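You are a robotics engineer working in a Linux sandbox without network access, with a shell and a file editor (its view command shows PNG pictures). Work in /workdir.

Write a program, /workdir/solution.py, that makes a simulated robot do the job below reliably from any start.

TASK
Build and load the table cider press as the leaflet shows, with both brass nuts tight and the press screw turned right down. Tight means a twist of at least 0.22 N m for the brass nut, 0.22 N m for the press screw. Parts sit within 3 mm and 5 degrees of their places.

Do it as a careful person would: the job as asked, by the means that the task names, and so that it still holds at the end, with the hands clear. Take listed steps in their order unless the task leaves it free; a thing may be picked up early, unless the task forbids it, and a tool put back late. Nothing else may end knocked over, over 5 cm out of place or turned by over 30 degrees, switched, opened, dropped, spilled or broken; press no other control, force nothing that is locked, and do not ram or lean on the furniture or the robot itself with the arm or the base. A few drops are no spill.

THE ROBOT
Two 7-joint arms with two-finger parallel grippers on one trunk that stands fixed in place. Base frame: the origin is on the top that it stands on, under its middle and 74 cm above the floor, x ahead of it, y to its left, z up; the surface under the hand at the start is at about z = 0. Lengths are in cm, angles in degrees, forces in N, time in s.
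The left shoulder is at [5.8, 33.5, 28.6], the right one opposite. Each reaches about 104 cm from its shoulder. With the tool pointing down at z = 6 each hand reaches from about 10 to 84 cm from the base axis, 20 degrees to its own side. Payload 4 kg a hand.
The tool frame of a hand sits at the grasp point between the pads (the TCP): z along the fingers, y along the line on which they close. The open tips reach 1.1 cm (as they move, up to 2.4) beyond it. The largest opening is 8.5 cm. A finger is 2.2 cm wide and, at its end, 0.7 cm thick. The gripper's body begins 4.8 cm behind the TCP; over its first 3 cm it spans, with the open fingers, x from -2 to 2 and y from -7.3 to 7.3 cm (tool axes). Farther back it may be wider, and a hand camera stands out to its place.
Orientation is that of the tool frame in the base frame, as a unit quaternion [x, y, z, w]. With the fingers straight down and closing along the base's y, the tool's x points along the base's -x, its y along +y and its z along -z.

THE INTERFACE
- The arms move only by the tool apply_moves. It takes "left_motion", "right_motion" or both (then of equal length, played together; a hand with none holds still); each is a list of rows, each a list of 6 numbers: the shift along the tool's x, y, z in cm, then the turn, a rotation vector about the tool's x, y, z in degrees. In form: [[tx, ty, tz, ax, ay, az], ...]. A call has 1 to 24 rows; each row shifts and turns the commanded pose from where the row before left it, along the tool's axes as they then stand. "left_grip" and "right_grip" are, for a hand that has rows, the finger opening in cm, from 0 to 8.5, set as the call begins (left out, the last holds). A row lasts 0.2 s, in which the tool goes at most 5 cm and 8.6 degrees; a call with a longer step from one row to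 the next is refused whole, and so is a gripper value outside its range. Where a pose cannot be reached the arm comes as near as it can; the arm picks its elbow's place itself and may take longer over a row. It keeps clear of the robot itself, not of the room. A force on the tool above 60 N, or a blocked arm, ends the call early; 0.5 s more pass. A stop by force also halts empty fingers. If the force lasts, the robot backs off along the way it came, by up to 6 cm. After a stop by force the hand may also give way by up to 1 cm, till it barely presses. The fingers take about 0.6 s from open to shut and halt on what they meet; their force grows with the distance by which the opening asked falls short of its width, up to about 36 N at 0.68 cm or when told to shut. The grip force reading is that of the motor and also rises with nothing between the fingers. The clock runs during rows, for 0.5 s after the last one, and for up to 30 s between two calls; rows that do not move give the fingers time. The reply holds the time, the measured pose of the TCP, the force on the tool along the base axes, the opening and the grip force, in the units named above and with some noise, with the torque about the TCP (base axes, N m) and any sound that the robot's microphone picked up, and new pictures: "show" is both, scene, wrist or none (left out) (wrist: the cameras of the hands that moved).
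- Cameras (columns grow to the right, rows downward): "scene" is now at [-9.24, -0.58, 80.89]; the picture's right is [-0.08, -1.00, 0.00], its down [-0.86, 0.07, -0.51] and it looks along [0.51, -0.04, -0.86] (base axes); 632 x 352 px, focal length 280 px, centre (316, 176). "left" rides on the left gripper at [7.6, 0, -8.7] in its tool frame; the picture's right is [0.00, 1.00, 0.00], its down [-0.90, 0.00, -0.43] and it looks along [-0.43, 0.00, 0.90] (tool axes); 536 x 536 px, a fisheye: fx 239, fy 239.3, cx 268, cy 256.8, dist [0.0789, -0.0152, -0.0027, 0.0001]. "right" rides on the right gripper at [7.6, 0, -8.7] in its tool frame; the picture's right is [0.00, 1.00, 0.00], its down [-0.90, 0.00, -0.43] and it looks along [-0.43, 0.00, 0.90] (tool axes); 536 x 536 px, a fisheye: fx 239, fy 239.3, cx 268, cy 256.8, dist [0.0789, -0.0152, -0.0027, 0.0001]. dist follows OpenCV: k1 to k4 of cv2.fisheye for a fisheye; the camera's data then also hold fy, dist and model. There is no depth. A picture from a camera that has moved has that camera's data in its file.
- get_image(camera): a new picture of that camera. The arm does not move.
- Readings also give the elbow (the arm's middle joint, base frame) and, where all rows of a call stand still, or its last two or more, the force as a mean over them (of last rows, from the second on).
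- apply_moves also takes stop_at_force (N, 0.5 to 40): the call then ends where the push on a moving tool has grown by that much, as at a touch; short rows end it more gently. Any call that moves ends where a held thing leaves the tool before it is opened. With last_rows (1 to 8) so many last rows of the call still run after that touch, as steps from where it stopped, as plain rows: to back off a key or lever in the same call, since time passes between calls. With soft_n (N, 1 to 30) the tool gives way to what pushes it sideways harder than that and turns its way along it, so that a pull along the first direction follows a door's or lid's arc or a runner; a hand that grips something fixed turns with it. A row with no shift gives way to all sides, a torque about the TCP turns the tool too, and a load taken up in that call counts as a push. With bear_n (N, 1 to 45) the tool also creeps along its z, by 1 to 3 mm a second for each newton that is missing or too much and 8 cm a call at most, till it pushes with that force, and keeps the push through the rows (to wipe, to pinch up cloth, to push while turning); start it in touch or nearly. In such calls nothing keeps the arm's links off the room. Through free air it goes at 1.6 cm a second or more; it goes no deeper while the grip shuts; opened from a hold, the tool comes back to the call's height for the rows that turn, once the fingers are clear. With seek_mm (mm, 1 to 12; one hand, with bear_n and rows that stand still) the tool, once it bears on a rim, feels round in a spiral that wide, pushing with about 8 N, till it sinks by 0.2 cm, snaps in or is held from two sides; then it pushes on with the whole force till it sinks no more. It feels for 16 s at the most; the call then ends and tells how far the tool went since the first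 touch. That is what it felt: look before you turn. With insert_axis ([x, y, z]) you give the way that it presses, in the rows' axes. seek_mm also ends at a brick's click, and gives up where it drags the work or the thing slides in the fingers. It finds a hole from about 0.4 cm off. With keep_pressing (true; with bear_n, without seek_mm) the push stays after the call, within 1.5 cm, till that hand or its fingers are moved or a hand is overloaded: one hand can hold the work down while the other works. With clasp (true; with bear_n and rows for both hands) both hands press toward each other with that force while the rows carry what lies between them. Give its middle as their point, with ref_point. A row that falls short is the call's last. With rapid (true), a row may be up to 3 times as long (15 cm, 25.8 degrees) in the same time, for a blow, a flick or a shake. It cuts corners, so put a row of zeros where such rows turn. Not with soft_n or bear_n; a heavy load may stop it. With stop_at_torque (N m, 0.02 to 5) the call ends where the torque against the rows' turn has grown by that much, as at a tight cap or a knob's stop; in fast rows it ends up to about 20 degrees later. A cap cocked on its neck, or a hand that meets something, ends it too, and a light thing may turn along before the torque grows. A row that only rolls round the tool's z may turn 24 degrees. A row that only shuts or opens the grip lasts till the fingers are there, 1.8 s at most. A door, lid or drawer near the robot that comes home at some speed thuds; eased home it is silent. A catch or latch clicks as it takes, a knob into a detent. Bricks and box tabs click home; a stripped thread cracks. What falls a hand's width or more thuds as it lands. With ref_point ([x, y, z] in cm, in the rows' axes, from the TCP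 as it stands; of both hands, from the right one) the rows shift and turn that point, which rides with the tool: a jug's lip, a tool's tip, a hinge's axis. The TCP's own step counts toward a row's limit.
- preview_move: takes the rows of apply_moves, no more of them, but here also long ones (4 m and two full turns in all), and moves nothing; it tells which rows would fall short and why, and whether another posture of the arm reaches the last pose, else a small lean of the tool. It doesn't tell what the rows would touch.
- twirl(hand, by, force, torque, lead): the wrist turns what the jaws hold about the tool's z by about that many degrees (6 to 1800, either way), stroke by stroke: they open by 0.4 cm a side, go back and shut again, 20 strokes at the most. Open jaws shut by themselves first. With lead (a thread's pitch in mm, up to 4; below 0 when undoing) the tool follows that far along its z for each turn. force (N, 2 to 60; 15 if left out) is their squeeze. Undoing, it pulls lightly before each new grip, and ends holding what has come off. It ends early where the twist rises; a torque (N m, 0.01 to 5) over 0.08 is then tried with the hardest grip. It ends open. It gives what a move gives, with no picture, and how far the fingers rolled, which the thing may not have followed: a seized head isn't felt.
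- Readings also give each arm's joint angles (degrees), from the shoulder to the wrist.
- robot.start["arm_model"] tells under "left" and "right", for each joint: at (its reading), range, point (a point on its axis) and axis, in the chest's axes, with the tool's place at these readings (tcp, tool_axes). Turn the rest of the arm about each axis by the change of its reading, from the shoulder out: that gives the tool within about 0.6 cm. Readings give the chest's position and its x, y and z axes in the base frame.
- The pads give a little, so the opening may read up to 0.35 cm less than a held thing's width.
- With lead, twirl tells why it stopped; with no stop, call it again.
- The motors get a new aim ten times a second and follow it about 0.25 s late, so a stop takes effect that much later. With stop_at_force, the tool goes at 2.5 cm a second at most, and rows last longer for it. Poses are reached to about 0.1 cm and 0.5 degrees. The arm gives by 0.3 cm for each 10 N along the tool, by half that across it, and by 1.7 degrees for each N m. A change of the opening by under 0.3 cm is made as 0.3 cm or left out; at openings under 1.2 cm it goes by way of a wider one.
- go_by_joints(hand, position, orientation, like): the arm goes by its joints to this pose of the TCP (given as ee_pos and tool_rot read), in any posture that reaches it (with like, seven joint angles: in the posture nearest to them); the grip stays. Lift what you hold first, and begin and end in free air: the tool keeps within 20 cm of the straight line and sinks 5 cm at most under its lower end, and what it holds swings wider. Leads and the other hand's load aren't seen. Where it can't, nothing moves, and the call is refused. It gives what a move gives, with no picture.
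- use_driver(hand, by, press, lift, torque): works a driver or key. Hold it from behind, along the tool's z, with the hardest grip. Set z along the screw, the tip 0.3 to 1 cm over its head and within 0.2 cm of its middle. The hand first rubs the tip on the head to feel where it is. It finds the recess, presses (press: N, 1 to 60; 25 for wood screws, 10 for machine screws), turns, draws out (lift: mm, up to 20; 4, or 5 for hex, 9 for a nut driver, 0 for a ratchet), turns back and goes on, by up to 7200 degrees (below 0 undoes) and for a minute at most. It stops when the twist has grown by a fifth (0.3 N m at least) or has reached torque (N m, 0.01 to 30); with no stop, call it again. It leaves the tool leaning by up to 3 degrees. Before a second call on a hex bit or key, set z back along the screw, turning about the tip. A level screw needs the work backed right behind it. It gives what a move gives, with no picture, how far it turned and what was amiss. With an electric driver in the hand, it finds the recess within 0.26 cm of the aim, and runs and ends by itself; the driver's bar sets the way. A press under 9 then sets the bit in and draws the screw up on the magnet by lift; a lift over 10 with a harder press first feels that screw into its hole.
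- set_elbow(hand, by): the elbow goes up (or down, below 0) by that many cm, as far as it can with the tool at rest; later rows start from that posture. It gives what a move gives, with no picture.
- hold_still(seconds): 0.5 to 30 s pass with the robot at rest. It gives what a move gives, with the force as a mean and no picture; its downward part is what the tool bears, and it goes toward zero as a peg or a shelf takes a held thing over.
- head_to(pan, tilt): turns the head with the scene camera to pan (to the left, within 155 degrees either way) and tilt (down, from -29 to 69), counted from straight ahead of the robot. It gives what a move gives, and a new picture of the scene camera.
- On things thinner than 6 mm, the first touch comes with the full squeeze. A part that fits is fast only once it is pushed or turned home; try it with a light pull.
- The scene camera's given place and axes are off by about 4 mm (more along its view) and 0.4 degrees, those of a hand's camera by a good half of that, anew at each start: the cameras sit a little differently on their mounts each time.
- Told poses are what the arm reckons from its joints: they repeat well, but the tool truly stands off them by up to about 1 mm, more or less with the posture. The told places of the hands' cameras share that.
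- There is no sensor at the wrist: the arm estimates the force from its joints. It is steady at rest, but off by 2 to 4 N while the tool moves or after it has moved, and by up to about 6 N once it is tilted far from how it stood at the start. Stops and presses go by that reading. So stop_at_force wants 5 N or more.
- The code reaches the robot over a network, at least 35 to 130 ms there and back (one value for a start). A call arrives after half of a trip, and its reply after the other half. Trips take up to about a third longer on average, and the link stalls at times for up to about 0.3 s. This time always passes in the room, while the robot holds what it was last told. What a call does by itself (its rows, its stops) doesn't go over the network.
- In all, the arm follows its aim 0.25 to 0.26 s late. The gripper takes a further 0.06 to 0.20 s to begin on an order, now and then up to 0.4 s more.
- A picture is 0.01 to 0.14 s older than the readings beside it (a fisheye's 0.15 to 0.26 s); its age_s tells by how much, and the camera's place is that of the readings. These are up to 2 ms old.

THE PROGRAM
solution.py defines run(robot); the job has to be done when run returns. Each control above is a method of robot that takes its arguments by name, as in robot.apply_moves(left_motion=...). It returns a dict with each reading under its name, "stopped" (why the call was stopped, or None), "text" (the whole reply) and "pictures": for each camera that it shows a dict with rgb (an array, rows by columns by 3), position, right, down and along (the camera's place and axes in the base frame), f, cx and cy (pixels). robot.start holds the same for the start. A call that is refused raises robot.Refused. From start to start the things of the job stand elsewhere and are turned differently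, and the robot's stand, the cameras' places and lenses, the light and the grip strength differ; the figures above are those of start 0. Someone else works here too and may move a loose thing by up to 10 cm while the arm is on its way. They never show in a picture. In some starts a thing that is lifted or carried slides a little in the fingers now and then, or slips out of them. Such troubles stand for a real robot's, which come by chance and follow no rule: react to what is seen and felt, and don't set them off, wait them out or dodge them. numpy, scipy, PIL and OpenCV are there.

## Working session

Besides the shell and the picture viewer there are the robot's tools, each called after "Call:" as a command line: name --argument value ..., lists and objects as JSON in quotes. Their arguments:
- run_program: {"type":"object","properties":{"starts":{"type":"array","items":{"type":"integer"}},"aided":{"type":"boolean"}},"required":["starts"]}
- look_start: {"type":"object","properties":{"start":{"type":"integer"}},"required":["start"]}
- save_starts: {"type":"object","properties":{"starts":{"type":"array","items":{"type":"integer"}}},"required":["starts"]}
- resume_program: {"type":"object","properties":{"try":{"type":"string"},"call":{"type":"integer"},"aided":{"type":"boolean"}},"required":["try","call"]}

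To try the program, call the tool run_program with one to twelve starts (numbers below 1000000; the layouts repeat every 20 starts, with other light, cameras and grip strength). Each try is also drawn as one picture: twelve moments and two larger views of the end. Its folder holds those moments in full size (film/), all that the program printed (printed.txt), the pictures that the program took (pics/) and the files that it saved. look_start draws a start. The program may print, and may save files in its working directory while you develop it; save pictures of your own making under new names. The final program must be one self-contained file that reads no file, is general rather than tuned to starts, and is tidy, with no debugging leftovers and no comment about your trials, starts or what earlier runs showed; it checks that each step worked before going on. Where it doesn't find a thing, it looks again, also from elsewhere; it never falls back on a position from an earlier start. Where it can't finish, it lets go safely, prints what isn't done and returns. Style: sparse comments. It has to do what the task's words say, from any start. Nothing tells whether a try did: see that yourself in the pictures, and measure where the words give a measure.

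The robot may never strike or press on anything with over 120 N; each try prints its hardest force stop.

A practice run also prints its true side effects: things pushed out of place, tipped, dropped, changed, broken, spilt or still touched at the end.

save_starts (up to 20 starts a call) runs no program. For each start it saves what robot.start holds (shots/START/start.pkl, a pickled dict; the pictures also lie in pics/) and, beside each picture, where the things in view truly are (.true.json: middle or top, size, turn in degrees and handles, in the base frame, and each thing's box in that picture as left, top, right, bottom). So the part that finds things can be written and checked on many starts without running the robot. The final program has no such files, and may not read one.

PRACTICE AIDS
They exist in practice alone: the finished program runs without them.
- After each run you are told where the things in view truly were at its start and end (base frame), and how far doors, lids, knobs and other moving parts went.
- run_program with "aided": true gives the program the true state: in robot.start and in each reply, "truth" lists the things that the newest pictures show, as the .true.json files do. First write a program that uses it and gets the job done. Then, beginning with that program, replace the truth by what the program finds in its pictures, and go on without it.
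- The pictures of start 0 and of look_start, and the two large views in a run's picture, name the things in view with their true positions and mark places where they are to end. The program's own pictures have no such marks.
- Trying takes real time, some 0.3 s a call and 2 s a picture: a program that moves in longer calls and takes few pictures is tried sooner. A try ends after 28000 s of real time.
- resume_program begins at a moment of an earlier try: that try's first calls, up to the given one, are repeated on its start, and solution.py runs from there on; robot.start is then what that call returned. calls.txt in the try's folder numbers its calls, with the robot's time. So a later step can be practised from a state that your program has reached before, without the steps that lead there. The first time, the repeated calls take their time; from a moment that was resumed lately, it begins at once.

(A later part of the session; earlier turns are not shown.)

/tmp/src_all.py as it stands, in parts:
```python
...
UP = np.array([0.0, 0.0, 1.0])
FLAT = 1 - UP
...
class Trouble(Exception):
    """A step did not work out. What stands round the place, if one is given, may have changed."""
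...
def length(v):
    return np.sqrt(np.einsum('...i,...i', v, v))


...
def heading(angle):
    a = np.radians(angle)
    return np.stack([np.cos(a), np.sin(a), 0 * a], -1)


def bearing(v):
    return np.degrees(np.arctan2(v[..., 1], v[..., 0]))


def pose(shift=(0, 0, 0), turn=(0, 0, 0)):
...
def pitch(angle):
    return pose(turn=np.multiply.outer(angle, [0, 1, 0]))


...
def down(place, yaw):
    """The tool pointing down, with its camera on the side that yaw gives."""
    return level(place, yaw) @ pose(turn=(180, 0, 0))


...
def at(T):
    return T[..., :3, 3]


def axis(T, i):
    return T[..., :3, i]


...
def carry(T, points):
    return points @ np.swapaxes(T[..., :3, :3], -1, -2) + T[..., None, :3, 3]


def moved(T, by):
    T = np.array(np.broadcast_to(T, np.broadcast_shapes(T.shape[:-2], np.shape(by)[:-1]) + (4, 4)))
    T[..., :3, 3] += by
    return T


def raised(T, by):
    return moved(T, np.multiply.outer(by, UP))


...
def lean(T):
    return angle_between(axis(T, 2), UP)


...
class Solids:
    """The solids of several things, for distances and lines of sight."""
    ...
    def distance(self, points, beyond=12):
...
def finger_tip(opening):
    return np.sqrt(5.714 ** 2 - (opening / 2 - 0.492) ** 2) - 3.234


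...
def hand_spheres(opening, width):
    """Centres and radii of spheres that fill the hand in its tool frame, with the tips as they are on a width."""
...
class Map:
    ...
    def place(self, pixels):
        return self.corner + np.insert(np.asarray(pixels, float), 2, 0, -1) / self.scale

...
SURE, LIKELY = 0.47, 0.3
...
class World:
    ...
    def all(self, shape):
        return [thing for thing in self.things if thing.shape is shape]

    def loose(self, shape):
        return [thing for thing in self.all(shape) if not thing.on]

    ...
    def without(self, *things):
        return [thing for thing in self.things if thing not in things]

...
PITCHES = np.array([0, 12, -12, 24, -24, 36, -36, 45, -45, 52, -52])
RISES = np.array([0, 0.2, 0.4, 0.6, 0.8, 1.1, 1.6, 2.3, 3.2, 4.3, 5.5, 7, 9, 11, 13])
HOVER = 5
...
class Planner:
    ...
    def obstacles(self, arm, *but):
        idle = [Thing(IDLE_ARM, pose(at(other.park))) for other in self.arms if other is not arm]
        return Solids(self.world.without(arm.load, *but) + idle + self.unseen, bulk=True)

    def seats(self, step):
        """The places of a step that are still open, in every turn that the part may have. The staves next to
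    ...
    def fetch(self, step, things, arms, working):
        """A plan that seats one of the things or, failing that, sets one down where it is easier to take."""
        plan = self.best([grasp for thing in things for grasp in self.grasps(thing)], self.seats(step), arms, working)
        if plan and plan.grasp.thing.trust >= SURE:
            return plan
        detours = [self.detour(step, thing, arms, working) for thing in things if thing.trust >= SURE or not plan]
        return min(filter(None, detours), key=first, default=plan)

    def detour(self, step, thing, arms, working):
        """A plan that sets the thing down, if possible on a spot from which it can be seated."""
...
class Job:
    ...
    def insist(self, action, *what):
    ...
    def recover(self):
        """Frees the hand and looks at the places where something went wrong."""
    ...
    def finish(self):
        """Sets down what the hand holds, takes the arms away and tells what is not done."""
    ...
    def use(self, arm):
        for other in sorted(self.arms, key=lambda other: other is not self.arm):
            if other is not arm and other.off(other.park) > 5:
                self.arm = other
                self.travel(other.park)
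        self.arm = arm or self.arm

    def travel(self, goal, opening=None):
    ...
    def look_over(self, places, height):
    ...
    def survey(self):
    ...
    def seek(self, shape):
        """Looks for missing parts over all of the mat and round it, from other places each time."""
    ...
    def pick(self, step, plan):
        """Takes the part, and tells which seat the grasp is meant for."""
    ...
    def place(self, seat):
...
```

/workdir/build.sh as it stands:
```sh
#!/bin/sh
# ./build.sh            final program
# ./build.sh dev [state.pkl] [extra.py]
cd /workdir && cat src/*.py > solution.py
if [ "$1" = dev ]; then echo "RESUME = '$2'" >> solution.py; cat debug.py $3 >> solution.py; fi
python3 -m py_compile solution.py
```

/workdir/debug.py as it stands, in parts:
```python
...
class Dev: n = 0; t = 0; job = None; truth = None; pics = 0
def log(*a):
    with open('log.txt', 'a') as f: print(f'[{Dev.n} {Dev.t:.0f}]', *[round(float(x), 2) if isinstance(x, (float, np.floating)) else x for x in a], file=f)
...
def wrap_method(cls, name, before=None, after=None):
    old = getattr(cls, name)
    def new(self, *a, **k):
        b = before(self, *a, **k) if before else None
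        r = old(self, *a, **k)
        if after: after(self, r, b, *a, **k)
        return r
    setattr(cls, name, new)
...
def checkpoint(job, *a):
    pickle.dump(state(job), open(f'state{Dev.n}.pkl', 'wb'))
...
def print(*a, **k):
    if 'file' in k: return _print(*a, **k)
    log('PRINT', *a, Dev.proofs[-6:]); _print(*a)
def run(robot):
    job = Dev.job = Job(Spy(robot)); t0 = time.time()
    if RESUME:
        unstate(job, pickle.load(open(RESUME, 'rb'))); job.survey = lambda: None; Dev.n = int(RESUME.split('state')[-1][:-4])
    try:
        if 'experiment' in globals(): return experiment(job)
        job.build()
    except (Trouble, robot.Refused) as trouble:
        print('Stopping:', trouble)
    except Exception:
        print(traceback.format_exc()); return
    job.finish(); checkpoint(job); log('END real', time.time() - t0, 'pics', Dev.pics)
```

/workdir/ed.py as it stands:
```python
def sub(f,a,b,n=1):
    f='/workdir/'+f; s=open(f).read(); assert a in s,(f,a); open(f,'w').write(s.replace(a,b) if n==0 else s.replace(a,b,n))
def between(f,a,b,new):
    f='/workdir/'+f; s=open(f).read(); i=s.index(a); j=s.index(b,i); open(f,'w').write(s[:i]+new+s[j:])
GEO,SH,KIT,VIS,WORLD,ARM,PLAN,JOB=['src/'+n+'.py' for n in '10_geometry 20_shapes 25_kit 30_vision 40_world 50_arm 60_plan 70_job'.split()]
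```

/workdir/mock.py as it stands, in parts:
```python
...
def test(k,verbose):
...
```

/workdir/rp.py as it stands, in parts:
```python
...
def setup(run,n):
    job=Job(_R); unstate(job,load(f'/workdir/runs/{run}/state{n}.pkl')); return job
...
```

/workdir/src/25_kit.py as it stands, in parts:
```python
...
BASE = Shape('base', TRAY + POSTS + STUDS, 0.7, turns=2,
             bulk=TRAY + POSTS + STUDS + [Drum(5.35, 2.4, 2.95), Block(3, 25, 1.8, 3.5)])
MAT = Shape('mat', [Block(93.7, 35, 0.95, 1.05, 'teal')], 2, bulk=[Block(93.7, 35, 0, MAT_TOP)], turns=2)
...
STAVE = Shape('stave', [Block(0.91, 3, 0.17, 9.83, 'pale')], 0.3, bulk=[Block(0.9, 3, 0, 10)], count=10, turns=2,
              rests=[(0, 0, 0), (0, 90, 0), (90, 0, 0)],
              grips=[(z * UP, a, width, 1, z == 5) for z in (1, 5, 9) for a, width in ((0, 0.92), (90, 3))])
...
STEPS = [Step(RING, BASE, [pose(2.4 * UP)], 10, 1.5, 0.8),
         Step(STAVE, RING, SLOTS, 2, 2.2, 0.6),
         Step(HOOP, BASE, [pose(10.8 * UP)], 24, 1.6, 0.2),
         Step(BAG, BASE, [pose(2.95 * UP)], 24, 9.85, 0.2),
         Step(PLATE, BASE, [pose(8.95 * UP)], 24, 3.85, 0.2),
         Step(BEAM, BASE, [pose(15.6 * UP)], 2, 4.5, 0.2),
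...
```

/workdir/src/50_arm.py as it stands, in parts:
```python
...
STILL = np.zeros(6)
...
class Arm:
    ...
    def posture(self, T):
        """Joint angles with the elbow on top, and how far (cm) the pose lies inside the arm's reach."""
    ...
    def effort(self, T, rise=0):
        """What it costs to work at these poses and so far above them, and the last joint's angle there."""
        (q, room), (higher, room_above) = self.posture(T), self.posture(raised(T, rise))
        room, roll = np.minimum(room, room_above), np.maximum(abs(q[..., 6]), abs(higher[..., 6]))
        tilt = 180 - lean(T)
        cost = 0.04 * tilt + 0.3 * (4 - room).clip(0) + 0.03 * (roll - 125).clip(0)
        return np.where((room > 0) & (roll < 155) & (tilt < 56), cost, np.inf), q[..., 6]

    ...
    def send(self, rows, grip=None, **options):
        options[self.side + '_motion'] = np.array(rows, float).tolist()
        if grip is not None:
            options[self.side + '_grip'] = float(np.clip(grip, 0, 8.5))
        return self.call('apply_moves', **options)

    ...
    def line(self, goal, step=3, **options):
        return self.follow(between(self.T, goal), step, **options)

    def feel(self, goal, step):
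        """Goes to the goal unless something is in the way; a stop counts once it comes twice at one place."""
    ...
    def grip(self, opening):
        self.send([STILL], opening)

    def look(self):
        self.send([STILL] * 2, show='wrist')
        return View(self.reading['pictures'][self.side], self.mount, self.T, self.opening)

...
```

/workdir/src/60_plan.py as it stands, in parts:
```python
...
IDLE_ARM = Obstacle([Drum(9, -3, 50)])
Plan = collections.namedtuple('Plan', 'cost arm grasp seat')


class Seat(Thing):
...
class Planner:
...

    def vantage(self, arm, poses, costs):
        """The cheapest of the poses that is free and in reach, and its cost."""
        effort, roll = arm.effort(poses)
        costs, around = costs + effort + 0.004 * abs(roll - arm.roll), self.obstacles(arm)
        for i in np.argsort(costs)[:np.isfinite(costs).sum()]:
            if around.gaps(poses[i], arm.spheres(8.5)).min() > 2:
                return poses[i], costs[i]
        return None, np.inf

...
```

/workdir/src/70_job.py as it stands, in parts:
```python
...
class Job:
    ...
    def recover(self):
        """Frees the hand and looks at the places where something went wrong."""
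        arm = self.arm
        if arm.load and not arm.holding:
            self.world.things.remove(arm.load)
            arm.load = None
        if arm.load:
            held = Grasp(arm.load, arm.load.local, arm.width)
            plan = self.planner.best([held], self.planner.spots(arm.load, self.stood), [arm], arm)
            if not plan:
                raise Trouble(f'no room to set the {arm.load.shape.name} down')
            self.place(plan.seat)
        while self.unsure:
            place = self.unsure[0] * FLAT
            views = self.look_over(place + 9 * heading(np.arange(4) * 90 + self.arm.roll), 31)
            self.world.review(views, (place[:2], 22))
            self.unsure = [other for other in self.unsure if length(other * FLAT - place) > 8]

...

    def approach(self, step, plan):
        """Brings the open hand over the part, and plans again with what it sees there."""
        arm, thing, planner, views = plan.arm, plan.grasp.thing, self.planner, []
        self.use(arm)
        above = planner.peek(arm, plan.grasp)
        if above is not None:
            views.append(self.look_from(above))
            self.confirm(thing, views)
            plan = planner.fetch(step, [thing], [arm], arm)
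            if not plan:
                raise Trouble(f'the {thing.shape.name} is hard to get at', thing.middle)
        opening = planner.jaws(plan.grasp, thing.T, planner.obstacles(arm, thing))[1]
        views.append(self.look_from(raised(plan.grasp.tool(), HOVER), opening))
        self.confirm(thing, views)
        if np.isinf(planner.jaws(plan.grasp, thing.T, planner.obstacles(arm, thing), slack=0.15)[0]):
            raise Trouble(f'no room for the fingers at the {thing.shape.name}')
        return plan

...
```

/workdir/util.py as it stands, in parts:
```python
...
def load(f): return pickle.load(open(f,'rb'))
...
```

View /workdir/v/a.png

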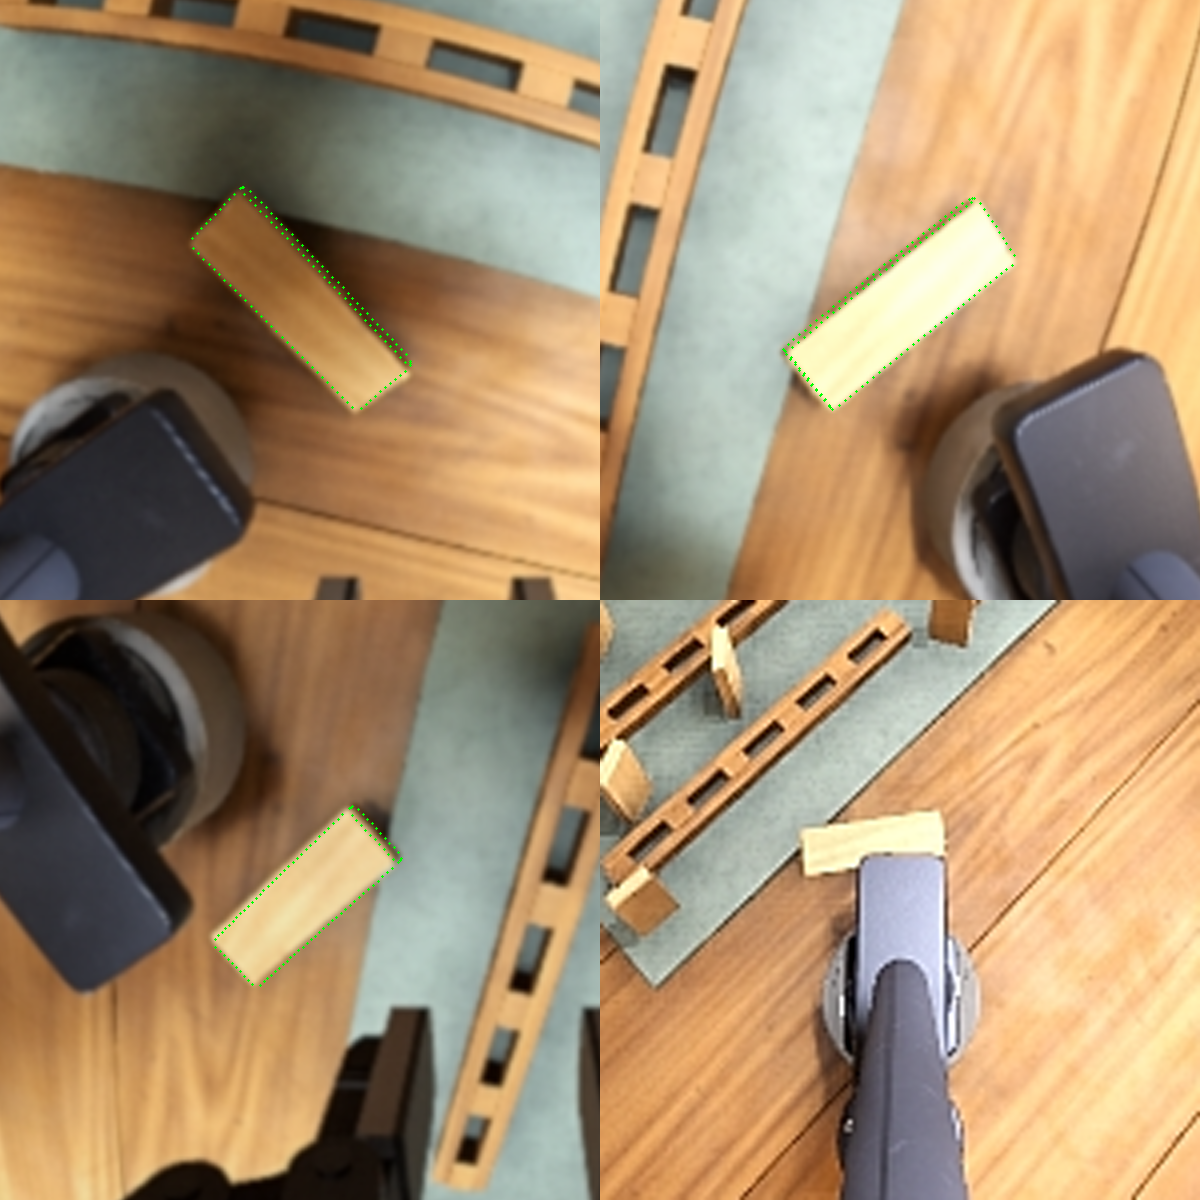

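```bash
cd /workdir; grep -n "PRINT\|BRING\|SPOT" runs/016_start69/log.txt | head -60; python3 - <<'EOF'
import json,glob
for k in (9,29):
    for f in glob.glob(f'/workdir/shots/{k}/pics/*scene*.true.json'):
        T=json.load(open(f)); T=T['things'] if isinstance(T,dict) else T
        print(k,[(t['name'],t.get('centre'),t.get('tilt')) for t in T if 'stave' in t['name']])
EOF
ls shots
```

```text
34:[43 84] BRING foot ring
44:[63 147] BRING stave
55:[83 180] BRING stave
66:[103 216] BRING stave
82:[131 274] BRING stave
84:[133 279] PRINT Trying again: a press screw has moved [('stave', 0.75), ('stave', 0.9), ('screw', 0.0)]
88:[143 292] BRING stave
93:[146 299] PRINT Trying again: the hand falls short of a pose [('screw', 0.07), ('screw', 0.25), ('screw', 0.12), ('screw', 0.1), ('screw', 0.14), ('screw', 0.09)]
94:[146 299] BRING stave
105:[166 336] BRING stave
115:[185 366] BRING stave
125:[204 399] BRING stave
136:[223 436] BRING stave
146:[242 469] BRING stave
156:[262 503] BRING stave
161:[301 569] PRINT Trying again: no way to take the stave [('screw', 0.01), ('screw', 0.03), ('screw', 0.26), ('screw', 0.2), ('screw', 0.11), ('screw', 0.09)]
162:[301 569] BRING stave
167:[340 649] PRINT Trying again: no way to take the stave [('screw', 0.25), ('screw', 0.15), ('screw', 0.11), ('screw', 0.27), ('screw', 0.22), ('screw', 0.09)]
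168:[340 649] BRING stave
172:[380 731] PRINT Trying again: no way to take the stave [('screw', 0.07), ('screw', 0.12), ('screw', 0.19), ('screw', 0.12), ('screw', 0.09), ('screw', 0.12)]
173:[380 731] BRING stave
179:[421 817] PRINT Trying again: no way to take the stave [('screw', 0.08), ('screw', 0.36), ('screw', 0.37), ('screw', 0.22), ('screw', 0.21), ('screw', 0.15)]
180:[421 817] BRING stave
184:[459 900] PRINT Trying again: no way to take the stave [('screw', 0.16), ('screw', 0.16), ('screw', 0.19), ('screw', 0.14), ('screw', 0.19), ('screw', 0.17)]
185:[459 900] BRING stave
193:[501 979] PRINT Trying again: no way to take the stave [('screw', 0.14), ('screw', 0.17), ('screw', 0.22), ('screw', 0.16), ('screw', 0.17), ('screw', 0.19)]
194:[501 979] BRING stave
199:[540 1055] PRINT Trying again: no way to take the stave [('screw', 0.07), ('screw', 0.08), ('screw', 0.19), ('screw', 0.19), ('screw', 0.15), ('screw', 0.14)]
200:[540 1055] BRING stave
204:[578 1139] PRINT Trying again: no way to take the stave [('screw', 0.22), ('screw', 0.21), ('screw', 0.26), ('screw', 0.23), ('screw', 0.17), ('screw', 0.16)]
205:[578 1139] BRING stave
208:[616 1219] PRINT Trying again: no way to take the stave [('screw', 0.04), ('screw', 0.08), ('screw', 0.17), ('screw', 0.19), ('screw', 0.17), ('screw', 0.18)]
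209:[616 1219] BRING stave
212:[653 1291] PRINT Stopping: no way to take the stave [('screw', 0.12), ('screw', 0.31), ('screw', 0.21), ('screw', 0.3), ('screw', 0.22), ('screw', 0.19)]
213:[654 1306] PRINT Not done: stave, 9 of 10 in place [('screw', 0.12), ('screw', 0.31), ('screw', 0.21), ('screw', 0.3), ('screw', 0.22), ('screw', 0.19)]
214:[654 1306] PRINT Not done: top hoop, 0 of 1 in place [('screw', 0.12), ('screw', 0.31), ('screw', 0.21), ('screw', 0.3), ('screw', 0.22), ('screw', 0.19)]
215:[654 1306] PRINT Not done: pulp bag, 0 of 1 in place [('screw', 0.12), ('screw', 0.31), ('screw', 0.21), ('screw', 0.3), ('screw', 0.22), ('screw', 0.19)]
216:[654 1306] PRINT Not done: pressing plate, 0 of 1 in place [('screw', 0.12), ('screw', 0.31), ('screw', 0.21), ('screw', 0.3), ('screw', 0.22), ('screw', 0.19)]
217:[654 1306] PRINT Not done: beam, 0 of 1 in place [('screw', 0.12), ('screw', 0.31), ('screw', 0.21), ('screw', 0.3), ('screw', 0.22), ('screw', 0.19)]
218:[654 1306] PRINT Not done: washer, 0 of 2 in place [('screw', 0.12), ('screw', 0.31), ('screw', 0.21), ('screw', 0.3), ('screw', 0.22), ('screw', 0.19)]
219:[654 1306] PRINT Not done: brass nut, 0 of 2 in place [('screw', 0.12), ('screw', 0.31), ('screw', 0.21), ('screw', 0.3), ('screw', 0.22), ('screw', 0.19)]
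220:[654 1306] PRINT Not done: press screw, 0 of 1 in place [('screw', 0.12), ('screw', 0.31), ('screw', 0.21), ('screw', 0.3), ('screw', 0.22), ('screw', 0.19)]
9 [('press stave', [35.9, -17.8, 6.2], 0), ('press stave', [25.7, -3.5, 6.2], 0), ('press stave', [18.1, 27.3, 6.2], 0), ('press stave', [12.9, 18.7, 6.2], 0), ('press stave', [34.6, 28.7, 6.2], 0), ('press stave', [10.3, 2.0, 1.1], 95), ('press stave', [13.9, 37.8, 0.5], 90), ('press stave', [25.2, 22.9, 6.2], 0), ('press stave', [20.7, 12.4, 6.2], 0), ('press stave', [5.2, 16.4, 6.2], 0)]
0
1
10
11
12
13
14
15
16
17
18
19
2
3
4
5
6
7
8
9
```

```bash
cd /workdir; cat > e3.py <<'EOF'
from ed import *
sub(PLAN,"""    def vantage(self, arm, poses, costs):
""","""    def drag(self, step, thing):
        \"\"\"A stroke of the shut fingers on top of a thing, that brings it to where it can be taken; or None.\"\"\"
        stood, hand, strokes = thing.T, hand_spheres(0, 0), []
        others, mat = Solids(self.world.without(thing), bulk=True), Solids(self.world.all(MAT), bulk=True)
        sites = carry(stood, np.unique([grip[0] for grip in thing.shape.grips], axis=0))
        tools = np.array([down(site, yaw) @ pitch(tilt) @ pose(-finger_tip(0) * UP)
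                          for site in sites + UP / 2 for yaw in range(0, 360, 30) for tilt in PITCHES[:7]])
        aside = np.repeat(length(sites - thing.middle), len(tools) // len(sites))
        for shift in 8 * heading(np.arange(0, 360, 15)):
            way = np.linspace(0, 1, 9)[:, None] * shift
            gaps, away = others.distance(thing.hull + way[:, None]).min(-1), mat.distance(thing.middle + way)
            if gaps.min() < min(gaps[0], 0) - 0.2 or away[-1] > max(away[0] + 2, 4):
                continue
            thing.T = moved(stood, shift)
            onward = self.detour(step, thing, self.arms, None)
            thing.T = stood
            way = np.vstack([way, np.outer(RISES, UP), shift + np.outer(RISES, UP)])
            for arm in self.arms * bool(onward):
                costs, around = arm.effort(tools, HOVER)[0] + arm.effort(moved(tools, shift), HOVER)[0], self.obstacles(arm, thing)
                for i in np.argsort(costs + aside)[:np.isfinite(costs).sum()]:
                    if (around.gaps(moved(tools[i], way), hand) > 0.4 * hand[:, 3]).all():
                        strokes.append(Stroke(onward.cost + costs[i] + aside[i], arm, thing, tools[i], shift))
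                        break
        return min(strokes, key=first, default=None)

    def vantage(self, arm, poses, costs):
""")
sub(PLAN,"""Plan = collections.namedtuple('Plan', 'cost arm grasp seat')
""","""Plan = collections.namedtuple('Plan', 'cost arm grasp seat')
Stroke = collections.namedtuple('Stroke', 'cost arm thing tool shift')
""")
sub(JOB,"""            if not plan:
                self.seek(step.shape)
                raise Trouble(f'no way to take the {step.shape.name}')
""","""            if not plan:
                self.free(step)
                raise Trouble(f'no way to take the {step.shape.name} where it was')
""")
sub(JOB,"""    def approach(self, step, plan):
""","""    def free(self, step):
        \"\"\"Drags a part that is out of the jaws' reach into the open or, failing that, looks everything over again.\"\"\"
        strokes = [self.planner.drag(step, thing) for thing in self.world.loose(step.shape) if thing.trust >= SURE]
        if not any(strokes):
            return self.seek(step.shape)
        _, arm, thing, tool, shift = min(filter(None, strokes), key=first)
        self.use(arm)
        self.travel(raised(tool, HOVER), 0)
        self.unsure.append(thing.middle + shift / 2)
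        if not arm.feel(raised(tool, -0.6), 0.3):
            arm.line(moved(arm.T, shift), 0.5, bear_n=10)
            thing.T = moved(thing.T, shift)
        arm.line(raised(arm.T, HOVER), 2)

    def approach(self, step, plan):
""")
EOF
python3 e3.py && ./build.sh && cat > y7.py <<'EOF'
from rp import *
run='016_start69'
job=setup(run,262); W=job.world
st=W.loose(STAVE)[0]; pl=job.planner
t0=time.time(); print(pl.fetch(STEPS[1],[st],job.arms,job.arm),time.time()-t0)
d=pl.detour
def det(*a):
    t=time.time(); r=d(*a); print('  ',a[1].middle,r and (round(r.cost,1),r.arm.side,round(float(lean(r.seat.T)))),round(time.time()-t,1)); return r
pl.detour=det
s=pl.drag(STEPS[1],st); print(s.cost,s.arm.side,s.shift,s.tool,time.time()-t0)
print(s.arm.posture(s.tool),s.arm.posture(moved(s.tool,s.shift)))
EOF
OMP_NUM_THREADS=1 python3 y7.py
```

```text
None 0.1575613021850586
   [4.76 7.7  1.26] None 0.1
   [16.07 -3.62  1.26] (np.float64(20.5), 'right', 90) 2.2
22.404675017865507 right [ 5.66 -5.66  0.  ] [[ 0.91  0.   -0.41 11.42]
 [-0.   -1.   -0.    2.04]
 [-0.41  0.   -0.91  4.01]
 [ 0.    0.    0.    1.  ]] 2.6040587425231934
(array([ 62.8 ,  39.44,   0.  , 116.83,  33.93,  40.4 ,  33.51]), np.float64(7.6007778423988555)) (array([ 51.15,  38.45,   0.  , 119.99,  28.94,  40.9 ,  25.91]), np.float64(7.723853628624376))
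```

```bash
cd /workdir; python3 - <<'EOF'
from ed import *
sub('debug.py',"""    job.finish(); checkpoint(job); log('END real', time.time() - t0, 'pics', Dev.pics)
""","""    job.finish(); checkpoint(job); log('END real', time.time() - t0, 'pics', Dev.pics)
    try: report(job, robot)
    except Exception: log(traceback.format_exc())
def report(job, robot):
    if not robot.start.get('truth'): return
    seen = {}
    def add(tr):
        if isinstance(tr, dict): tr = tr.get('things') or [t for v in tr.values() for t in (v['things'] if isinstance(v, dict) else v)]
        for t in tr: seen[(t['name'], *t['centre'])] = t
    add(robot.get_image(camera='scene')['truth'])
    B = job.world.all(BASE)[0].T
    for v in range(2):
        job.look_over((at(B) * FLAT + 13 * heading(bearing(axis(B, 0)) + 180 * v))[None], 40); add(Dev.truth)
    job.use(None)
    pickle.dump(list(seen.values()), open('final.pkl', 'wb'))
wrap_method(Job, 'free', lambda j, step: (checkpoint(j), log('FREE', step.shape.name)))
""")
EOF
cat > x11.py <<'EOF'
def experiment(job):
    job.survey()
    job.insist(job.bring, STEPS[0])
    job.planner.real = job.planner.fetch
    far = [t for t in job.world.loose(STAVE) if length(t.middle * FLAT) < 13]
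    log('near', [t.middle for t in far])
    loose = job.world.loose
    job.world.loose = lambda shape: [t for t in loose(shape) if shape is not STAVE or length(t.middle - [14, -3, 0]) < 9 or job.world.count > 0]
    job.world.count = 0
    job.free(STEPS[1])
    job.arm.look()
    job.recover()
    log('after', [(t.middle, t.trust, t.flat) for t in job.world.loose(STAVE)])
    plan = job.planner.fetch(STEPS[1], job.world.loose(STAVE), job.arms, job.arm)
    job.world.count = 1
    job.place(job.pick(STEPS[1], plan))
    job.use(None)
EOF
./build.sh dev "" x11.py; ls /tmp/w2*.pkl | head -3; (OMP_NUM_THREADS=1 nohup sh -c 'for k in 20 21 22 23 24 25 26 27 28 29 30 31 32 33 34 35; do python3 mock.py $k q; done' > /tmp/mock.log 2>&1 &)
```

```text
/tmp/w20.pkl
/tmp/w21.pkl
/tmp/w22.pkl
```

Call:
run_program --starts '[29]' --aided true

```text
start 29: the program ran to its end; ended at 205 s after 79 calls; force stops 0; side effects: none; picture: runs/018_start29/film.png
truly, at the start (base frame, cm): slotted foot ring middle [54.4, -34.1, 2.3], turned 47.0 degrees; press stave middle [35.9, -17.8, 6.2], turned 30.0 degrees; press stave middle [25.7, -3.5, 6.2], turned -16.0 degrees; press stave middle [18.1, 27.3, 6.2], turned 58.0 degrees; press stave middle [12.9, 18.7, 6.2], turned -108.0 degrees; press stave middle [34.6, 28.7, 6.2], turned 6.0 degrees; press stave middle [10.3, 2.0, 1.1], turned 45.0 degrees; press stave middle [13.9, 37.8, 0.5], turned -173.0 degrees; press stave middle [25.2, 22.9, 6.2], turned 80.0 degrees; press stave middle [20.7, 12.4, 6.2], turned 95.0 degrees; press stave middle [5.2, 16.4, 6.2], turned -138.0 degrees; top hoop middle [84.6, -32.1, 2.2], turned -112.0 degrees; apple pulp bag middle [71.8, -10.8, 5.2], turned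 108.0 degrees; pressing plate middle [67.1, -44.5, 3.2], turned 134.0 degrees; cross beam middle [54.8, 3.9, 2.2], turned 135.0 degrees; washer middle [25.1, 33.6, 2.2], turned 135.0 degrees
truly, at the end (base frame, cm): slotted foot ring middle [42.8, -8.1, 4.7], turned 99.0 degrees; press stave middle [35.9, -17.8, 6.2], turned 30.0 degrees; press stave middle [25.7, -3.5, 6.2], turned -16.0 degrees; press stave middle [18.1, 27.3, 6.2], turned 58.0 degrees; press stave middle [12.9, 18.7, 6.2], turned -108.0 degrees; press stave middle [34.6, 28.7, 6.2], turned 6.0 degrees; press stave middle [10.3, 2.1, 1.1], turned 45.0 degrees; press stave middle [13.9, 37.8, 0.5], turned -173.0 degrees; press stave middle [25.2, 22.9, 6.2], turned 80.0 degrees; press stave middle [20.7, 12.4, 6.2], turned 95.0 degrees; press stave middle [5.2, 16.4, 6.2], turned -138.0 degrees; top hoop middle [84.6, -32.1, 2.2], turned -112.0 degrees; pressing plate middle [67.1, -44.5, 3.2], turned 134.0 degrees; cross beam middle [54.8, 3.9, 2.2], turned 135.0 degrees; washer middle [25.1, 33.6, 2.2], turned 135.0 degrees; washer middle [20.8, 29.4, 2.2], turned 135.0 degrees
Traceback (most recent call last):
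  File "solution.py", line 1861, in run
    if 'experiment' in globals(): return experiment(job)
                                         ~~~~~~~~~~^^^^^
  File "solution.py", line 1898, in experiment
    job.place(job.pick(STEPS[1], plan))
              ~~~~~~~~^^^^^^^^^^^^^^^^
  File "solution.py", line 1830, in new
    r = old(self, *a, **k)
  File "solution.py", line 1601, in pick
    arm, thing = plan.arm, plan.grasp.thing
                 ^^^^^^^^
AttributeError: 'NoneType' object has no attribute 'arm'
```

```bash
cd /workdir; tail -22 runs/018_start29/log.txt; tail -25 runs/018_start29/calls.txt; cat /tmp/mock.log
```

```text
[61 148] near [array([10.33,  1.86,  1.11])]
[61 148] FREE stave
[64 173]    call apply_moves {'stop_at_force': 6.5} [11.59 -3.02  3.43] F [1.1, 0.2, -1.1] T [-0.02, 0.14, 0.16] o 0.0 j7 -24.3 stopped in row 18 (left hand): the force on the tool changed by as muc []
[65 175]    call apply_moves {'stop_at_force': 6.5} [11.59 -2.99  3.44] F [1.3, 1.2, -1.2] T [-0.02, 0.11, 0.25] o 0.0 j7 -24.3 stopped in row 3 (left hand): the force on the tool changed by as much []
[66 178]    call apply_moves {'bear_n': 10} [16.38 -7.81  2.63] F [-8.6, 10.3, 21.8] T [-0.07, 0.2, 0.16] o 0.0 j7 -19.9  []
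[79 205] REVIEW (array([13.16, -0.97]), 22) missing [] top hoop [ 84.5 -32.1   2.2] 0.87 ; pulp bag [ 71.7 -10.9   5.2] 0.71 ; pressing plate [ 67.1 -44.5   3.2] 0.63 ; beam [54.8  3.8  2.2] 0.95 ; stave [25.2 22.8  6.2] 0.86 ; stave [ 36.  -17.9   6.2] 0.70 ; stave [25.8 -3.6  6.2] 0.74 ; stave [12.9 18.5  6.2] 0.67 ; stave [18.1 27.2  6.2] 0.71 ; stave [ 5.3 16.3  6.2] 0.73 ; stave [34.6 28.6  6.2] 0.71 ; stave [20.8 12.3  6.2] 0.69 ; stave [14.  37.6  0.3] 0.77 89; brass nut [32.  18.3  2.1] 0.78 ; brass nut [28.3 26.7  2.1] 0.74 ; washer [25.1 33.4  2.2] 0.61 ; washer [20.9 29.2  2.2] 0.62 ; press screw [41.7 22.   3.1] 0.50 74; stave [10.3  2.   1.2] 0.66 87;
[79 205] after [(array([10.27,  2.01,  1.18]), np.float64(0.6558861824828363), False)]
[79 205]  plan
[79 205] PRINT Traceback (most recent call last):
  File "solution.py", line 1861, in run
    if 'experiment' in globals(): return experiment(job)
                                         ~~~~~~~~~~^^^^^
  File "solution.py", line 1898, in experiment
    job.place(job.pick(STEPS[1], plan))
              ~~~~~~~~^^^^^^^^^^^^^^^^
  File "solution.py", line 1830, in new
    r = old(self, *a, **k)
  File "solution.py", line 1601, in pick
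    arm, thing = plan.arm, plan.grasp.thing
                 ^^^^^^^^
AttributeError: 'NoneType' object has no attribute 'arm'
 [('stave', 0.06), ('stave', 0.07), ('stave', 0.05), ('stave', 0.08), ('stave', 0.66), ('stave', 0.43)]
55 139.1 s apply_moves
56 140.3 s apply_moves
57 141.3 s apply_moves
58 143.0 s apply_moves
59 145.0 s apply_moves
60 146.6 s apply_moves
61 147.5 s apply_moves
62 164.5 s apply_moves
63 168.8 s apply_moves
64 173.2 s apply_moves
65 174.6 s apply_moves
66 178.5 s apply_moves
67 180.1 s apply_moves
68 181.0 s apply_moves
69 183.8 s apply_moves
70 184.8 s apply_moves
71 186.4 s apply_moves
72 187.3 s apply_moves
73 190.5 s apply_moves
74 191.5 s apply_moves
75 196.9 s apply_moves
76 197.6 s apply_moves
77 203.0 s apply_moves
78 203.8 s apply_moves
79 204.7 s apply_moves
20
   sim 693 cpu 18 calls 392
21
   sim 691 cpu 13 calls 390
22
   sim 699 cpu 17 calls 393
23
   stave r c12.6 w3 tilt 12>12 SPOT t0.5 [12. 22.  6.]
   sim 714 cpu 15 calls 408
24
   sim 703 cpu 17 calls 394
25
   REACH right [ 50.4  -33.1   27.31] 10.083995434530053 175.8435607295433 from [ 49.94 -33.53  27.81] 163.0 13
   stave l c8.7 w0.92 tilt 36>54 SPOT t0.3 [ 8. -1.  1.]
   slow route 7.8
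   sim 719 cpu 24 calls 411
26
   sim 691 cpu 15 calls 391
27
   stave r c38.2 w3 tilt 24>24 SPOT t5.7 [ 18. -12.   0.]
   stave r c35.8 w3 tilt 12>12 SPOT t3.8 [ 63. -30.   2.]
   stave r c35.8 w3 tilt 12>12 SPOT t3.7 [ 63. -30.   2.]
Trying again: the stave cannot be held in a way that fits
   stave r c35.8 w3 tilt 12>12 SPOT t3.7 [ 63. -30.   2.]
   stave r c35.8 w3 tilt 12>12 SPOT t3.7 [ 63. -30.   2.]
   stave r c35.8 w3 tilt 12>12 SPOT t3.6 [ 63. -30.   2.]
Trying again: the stave cannot be held in a way that fits
   stave r c35.8 w3 tilt 12>12 SPOT t3.4 [ 63. -30.   2.]
   stave r c35.8 w3 tilt 12>12 SPOT t3.6 [ 63. -30.   2.]
   stave r c35.8 w3 tilt 12>12 SPOT t3.6 [ 63. -30.   2.]
Trying again: the stave cannot be held in a way that fits
   stave r c35.8 w3 tilt 12>12 SPOT t3.6 [ 63. -30.   2.]
   stave r c35.8 w3 tilt 12>12 SPOT t3.7 [ 63. -30.   2.]
   stave r c35.8 w3 tilt 12>12 SPOT t3.8 [ 63. -30.   2.]
Trying again: the stave cannot be held in a way that fits
   stave r c35.8 w3 tilt 12>12 SPOT t3.7 [ 63. -30.   2.]
   stave r c35.8 w3 tilt 12>12 SPOT t3.7 [ 63. -30.   2.]
   stave r c35.8 w3 tilt 12>12 SPOT t3.6 [ 63. -30.   2.]
Trying again: the stave cannot be held in a way that fits
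   stave r c35.8 w3 tilt 12>12 SPOT t3.6 [ 63. -30.   2.]
   stave r c35.8 w3 tilt 12>12 SPOT t3.6 [ 63. -30.   2.]
   stave r c35.8 w3 tilt 12>12 SPOT t3.7 [ 63. -30.   2.]
Trying again: the stave cannot be held in a way that fits
   stave r c35.8 w3 tilt 12>12 SPOT t3.7 [ 63. -30.   2.]
   stave r c35.8 w3 tilt 12>12 SPOT t3.6 [ 63. -30.   2.]
   stave r c35.8 w3 tilt 12>12 SPOT t3.6 [ 63. -30.   2.]
Trying again: the stave cannot be held in a way that fits
   stave r c35.8 w3 tilt 12>12 SPOT t3.6 [ 63. -30.   2.]
   stave r c35.8 w3 tilt 12>12 SPOT t3.8 [ 63. -30.   2.]
   stave r c35.8 w3 tilt 12>12 SPOT t3.7 [ 63. -30.   2.]
Trying again: the stave cannot be held in a way that fits
   stave r c35.8 w3 tilt 12>12 SPOT t3.6 [ 63. -30.   2.]
   stave r c35.8 w3 tilt 12>12 SPOT t3.7 [ 63. -30.   2.]
   stave r c35.8 w3 tilt 12>12 SPOT t3.7 [ 63. -30.   2.]
Trying again: the stave cannot be held in a way that fits
   stave r c35.8 w3 tilt 12>12 SPOT t3.7 [ 63. -30.   2.]
   stave r c35.8 w3 tilt 12>12 SPOT t3.8 [ 63. -30.   2.]
   stave r c35.8 w3 tilt 12>12 SPOT t3.9 [ 63. -30.   2.]
STOP the stave cannot be held in a way that fits
Not done: stave, 9 of 10 in place
Not done: top hoop, 0 of 1 in place
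Not done: pulp bag, 0 of 1 in place
Not done: pressing plate, 0 of 1 in place
Not done: beam, 0 of 1 in place
Not done: washer, 0 of 2 in place
Not done: brass nut, 0 of 2 in place
Not done: press screw, 0 of 1 in place
   sim 1097 cpu 211 calls 768
28
   sim 673 cpu 15 calls 386
29
Trying again: no way to take the stave where it was
Trying again: no way to take the stave where it was
Trying again: no way to take the stave where it was
Trying again: no way to take the stave where it was
Trying again: no way to take the stave where it was
Trying again: no way to take the stave where it was
Trying again: no way to take the stave where it was
Trying again: no way to take the stave where it was
Trying again: no way to take the stave where it was
STOP no way to take the stave where it was
Not done: stave, 8 of 10 in place
Not done: top hoop, 0 of 1 in place
Not done: pulp bag, 0 of 1 in place
Not done: pressing plate, 0 of 1 in place
Not done: beam, 0 of 1 in place
Not done: washer, 0 of 2 in place
Not done: brass nut, 0 of 2 in place
Not done: press screw, 0 of 1 in place
   sim 584 cpu 14 calls 298
30
   sim 710 cpu 15 calls 395
31
   sim 688 cpu 14 calls 390
```

View /workdir/runs/018_start29/film.png

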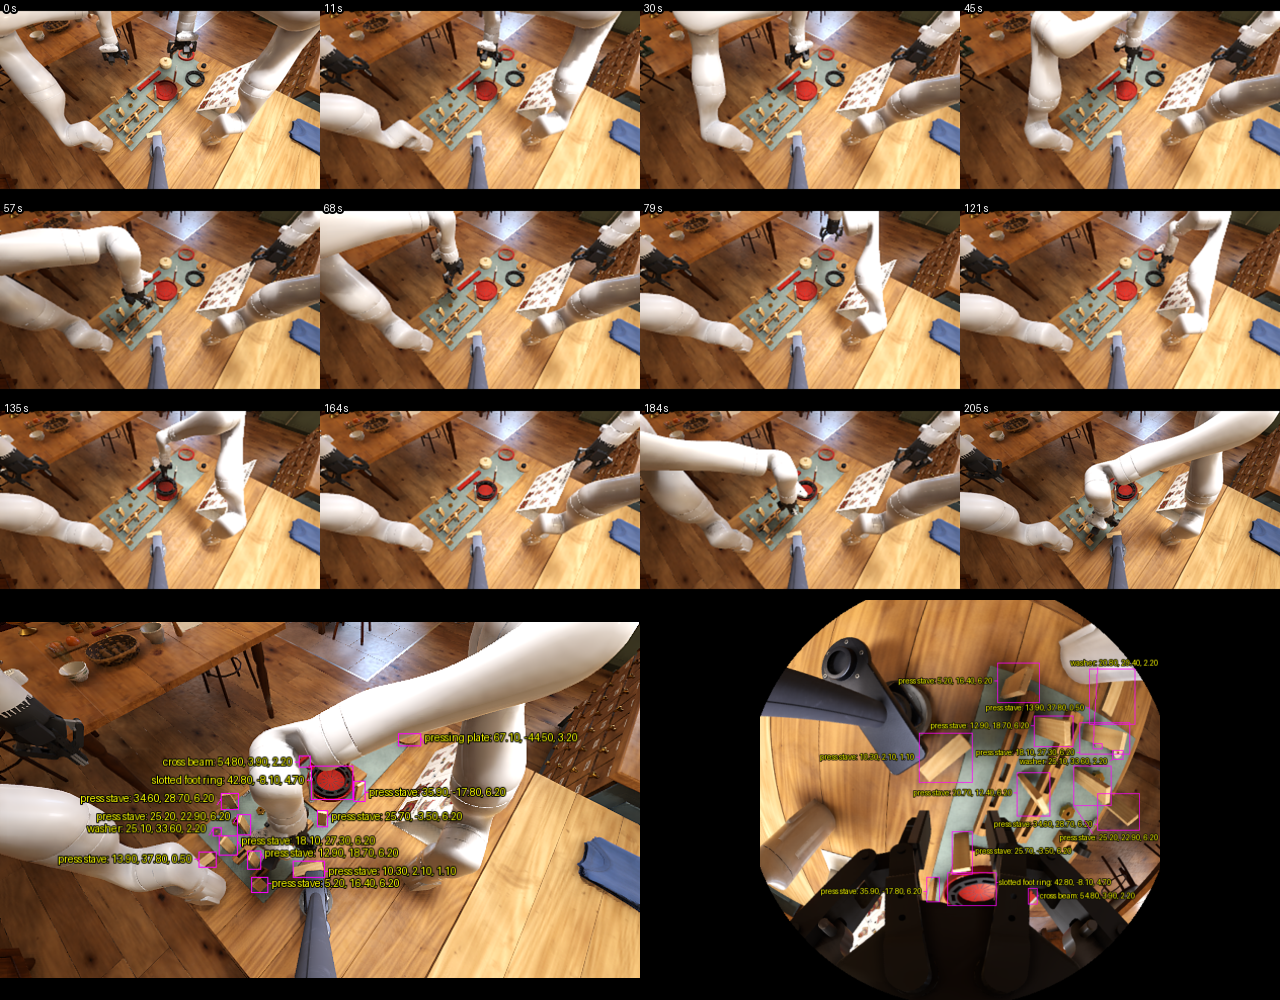

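```bash
cd /workdir; cat > y8.py <<'EOF'
import mock,sys
from dev import *
old=Planner.detour
def det(self,step,thing,arms,w):
    b=self.best
    def best(g,s,a,w):
        p=b(g,s,a,w); print('      best',len(g),len(s),p and (round(p.cost,1),p.arm.side,p.seat.middle,round(float(lean(p.seat.T))),p.grasp.width,round(p.seat.cost,1))); return p
    self.best=best; print('DETOUR',thing.middle,[s.middle for s in self.seats(step)][::4]); r=old(self,step,thing,arms,w); self.best=b
    det.n+=1
    if det.n>2: sys.exit()
    return r
det.n=0
mock.Planner.detour=det
mock.test(27,False)
EOF
OMP_NUM_THREADS=1 python3 y8.py; cat /tmp/mock.log | tail -12
cat > x12.py <<'EOF'
def experiment(job):
    arm = job.arms[1]; job.arm = arm
    st = [t for t in job.world.loose(STAVE) if length(t.middle * FLAT) < 13][0]
    log('tool', arm.T)
    shift = np.array([5.66, -5.66, 0])
    r = arm.feel(raised(arm.T, -HOVER - 0.6), 0.3)
    arm.send([STILL] * 5, bear_n=10)
    for k in range(1):
        arm.line(moved(arm.T, shift), 0.4, bear_n=10)
    arm.look()
    arm.line(raised(arm.T, HOVER), 2)
    arm.look()
EOF
sed -e 's/state61/state63/' /dev/null; cp runs/018_start29/state61.pkl /tmp/state63.pkl; mkdir -p st; cp runs/018_start29/state61.pkl st/state63.pkl; ./build.sh dev /workdir/st/state63.pkl x12.py
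```

```text
27
DETOUR [ 18.23 -11.59   0.45] [array([41.75, -1.46,  8.6 ])]
      best 66 720 (np.float64(18.2), 'right', array([ 63.27, -29.98,   1.65]), 90, 3, np.float64(14.3))
      best 66 4 None
      best 66 720 (np.float64(18.3), 'right', array([ 63.27, -29.98,   1.65]), 90, 3, np.float64(14.3))
      best 66 4 None
      best 66 720 (np.float64(18.3), 'right', array([ 63.27, -29.98,   1.65]), 90, 3, np.float64(14.3))
      best 66 4 None
      best 66 720 (np.float64(18.4), 'right', array([ 63.27, -29.98,   1.65]), 90, 3, np.float64(14.3))
      best 66 4 None
      best 66 720 (np.float64(18.6), 'right', array([ 63.27, -29.98,   1.65]), 90, 3, np.float64(14.3))
      best 66 4 None
      best 66 720 (np.float64(20.8), 'left', array([ 52.67, -27.85,   1.65]), 90, 3, np.float64(15.6))
      best 66 4 None
      best 66 720 (np.float64(21.2), 'right', array([ 63.27, -29.98,   1.65]), 90, 3, np.float64(17.3))
      best 66 4 None
      best 66 720 (np.float64(21.3), 'right', array([ 63.27, -29.98,   1.65]), 90, 3, np.float64(17.3))
      best 66 4 None
      best 66 720 (np.float64(21.3), 'right', array([ 63.27, -29.98,   1.65]), 90, 3, np.float64(17.3))
      best 66 4 None
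      best 66 720 (np.float64(21.4), 'right', array([ 63.27, -29.98,   1.65]), 90, 3, np.float64(17.3))
      best 66 4 None
   stave r c38.2 w3 tilt 24>24 SPOT t5.4 [ 18. -12.   0.]
DETOUR [ 18.23 -11.59   0.45] [array([41.75, -1.46,  8.6 ])]
      best 66 720 (np.float64(17.2), 'right', array([ 63.27, -29.98,   1.65]), 90, 3, np.float64(14.3))
      best 66 4 None
      best 66 720 (np.float64(17.3), 'right', array([ 63.27, -29.98,   1.65]), 90, 3, np.float64(14.3))
      best 66 4 None
      best 66 720 (np.float64(17.3), 'right', array([ 63.27, -29.98,   1.65]), 90, 3, np.float64(14.3))
      best 66 4 None
      best 66 720 (np.float64(17.4), 'right', array([ 63.27, -29.98,   1.65]), 90, 3, np.float64(14.3))
      best 66 4 None
      best 66 720 (np.float64(17.6), 'right', array([ 63.27, -29.98,   1.65]), 90, 3, np.float64(14.3))
      best 66 4 None
      best 66 720 (np.float64(20.2), 'right', array([ 63.27, -29.98,   1.65]), 90, 3, np.float64(17.3))
      best 66 4 None
      best 66 720 (np.float64(20.3), 'right', array([ 63.27, -29.98,   1.65]), 90, 3, np.float64(17.3))
      best 66 4 None
      best 66 720 (np.float64(20.3), 'right', array([ 63.27, -29.98,   1.65]), 90, 3, np.float64(17.3))
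      best 66 4 None
      best 66 720 (np.float64(20.4), 'right', array([ 63.27, -29.98,   1.65]), 90, 3, np.float64(17.3))
      best 66 4 None
      best 66 720 (np.float64(20.6), 'right', array([ 63.27, -29.98,   1.65]), 90, 3, np.float64(17.3))
      best 66 4 None
DETOUR [ 63.27 -29.98   1.65] [array([41.75, -1.46,  8.6 ])]
      best 66 720 (np.float64(15.8), 'right', array([ 63.27, -29.98,   1.65]), 90, 3, np.float64(13.4))
      best 66 4 None
      best 66 720 (np.float64(15.9), 'right', array([ 63.27, -29.98,   1.65]), 90, 3, np.float64(13.4))
      best 66 4 None
      best 66 720 (np.float64(15.9), 'right', array([ 63.27, -29.98,   1.65]), 90, 3, np.float64(13.4))
      best 66 4 None
      best 66 720 (np.float64(16.1), 'right', array([ 63.27, -29.98,   1.65]), 90, 3, np.float64(13.4))
      best 66 4 None
      best 66 720 (np.float64(16.1), 'right', array([ 63.27, -29.98,   1.65]), 90, 3, np.float64(13.4))
      best 66 4 None
      best 66 720 (np.float64(18.8), 'right', array([ 63.27, -29.98,   1.65]), 90, 3, np.float64(16.4))
      best 66 4 None
      best 66 720 (np.float64(18.9), 'right', array([ 63.27, -29.98,   1.65]), 90, 3, np.float64(16.4))
      best 66 4 None
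      best 66 720 (np.float64(18.9), 'right', array([ 63.27, -29.98,   1.65]), 90, 3, np.float64(16.4))
      best 66 4 None
      best 66 720 (np.float64(19.1), 'right', array([ 63.27, -29.98,   1.65]), 90, 3, np.float64(16.4))
      best 66 4 None
      best 66 720 (np.float64(19.1), 'right', array([ 63.27, -29.98,   1.65]), 90, 3, np.float64(16.4))
      best 66 4 None
30
   sim 710 cpu 15 calls 395
31
   sim 688 cpu 14 calls 390
32
   sim 693 cpu 16 calls 392
33
   screw r c17.5 w1 tilt 12>18 SPOT t1.4 [34. 12.  4.]
   sim 711 cpu 16 calls 408
34
   stave r c12.2 w3 tilt 24>24 SPOT t0.3 [ 5. 15.  6.]
   sim 713 cpu 16 calls 409
```

Call:
resume_program --try "018_start29" --call 63 --aided true

```text
start 29: the program ran to its end; ended at 184 s after 7 calls; force stops 0; side effects: none; picture: runs/019_start29/film.png
truly, at the start (base frame, cm): slotted foot ring middle [54.4, -34.1, 2.3], turned 47.0 degrees; press stave middle [35.9, -17.8, 6.2], turned 30.0 degrees; press stave middle [25.7, -3.5, 6.2], turned -16.0 degrees; press stave middle [18.1, 27.3, 6.2], turned 58.0 degrees; press stave middle [12.9, 18.7, 6.2], turned -108.0 degrees; press stave middle [34.6, 28.7, 6.2], turned 6.0 degrees; press stave middle [10.3, 2.0, 1.1], turned 45.0 degrees; press stave middle [13.9, 37.8, 0.5], turned -173.0 degrees; press stave middle [25.2, 22.9, 6.2], turned 80.0 degrees; press stave middle [20.7, 12.4, 6.2], turned 95.0 degrees; press stave middle [5.2, 16.4, 6.2], turned -138.0 degrees; top hoop middle [84.6, -32.1, 2.2], turned -112.0 degrees; apple pulp bag middle [71.8, -10.8, 5.2], turned 108.0 degrees; pressing plate middle [67.1, -44.5, 3.2], turned 134.0 degrees; cross beam middle [54.8, 3.9, 2.2], turned 135.0 degrees; washer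 middle [25.1, 33.6, 2.2], turned 135.0 degrees
truly, at the end (base frame, cm): slotted foot ring middle [42.8, -8.1, 4.7], turned 99.0 degrees; press stave middle [35.9, -17.8, 6.2], turned 30.0 degrees; press stave middle [25.7, -3.5, 6.2], turned -16.0 degrees; press stave middle [18.1, 27.3, 6.2], turned 58.0 degrees; press stave middle [12.9, 18.7, 6.2], turned -108.0 degrees; press stave middle [34.6, 28.7, 6.2], turned 6.0 degrees; press stave middle [10.3, 2.0, 1.1], turned 45.0 degrees; press stave middle [13.9, 37.8, 0.5], turned -173.0 degrees; press stave middle [25.2, 22.9, 6.2], turned 80.0 degrees; press stave middle [20.7, 12.4, 6.2], turned 95.0 degrees; press stave middle [5.2, 16.4, 6.2], turned -138.0 degrees; top hoop middle [84.6, -32.1, 2.2], turned -112.0 degrees; apple pulp bag middle [71.8, -10.8, 5.2], turned 108.0 degrees; pressing plate middle [67.1, -44.5, 3.2], turned 134.0 degrees; cross beam middle [54.8, 3.9, 2.2], turned 135.0 degrees; washer middle [25.1, 33.6, 2.2], turned 135.0 degrees
```

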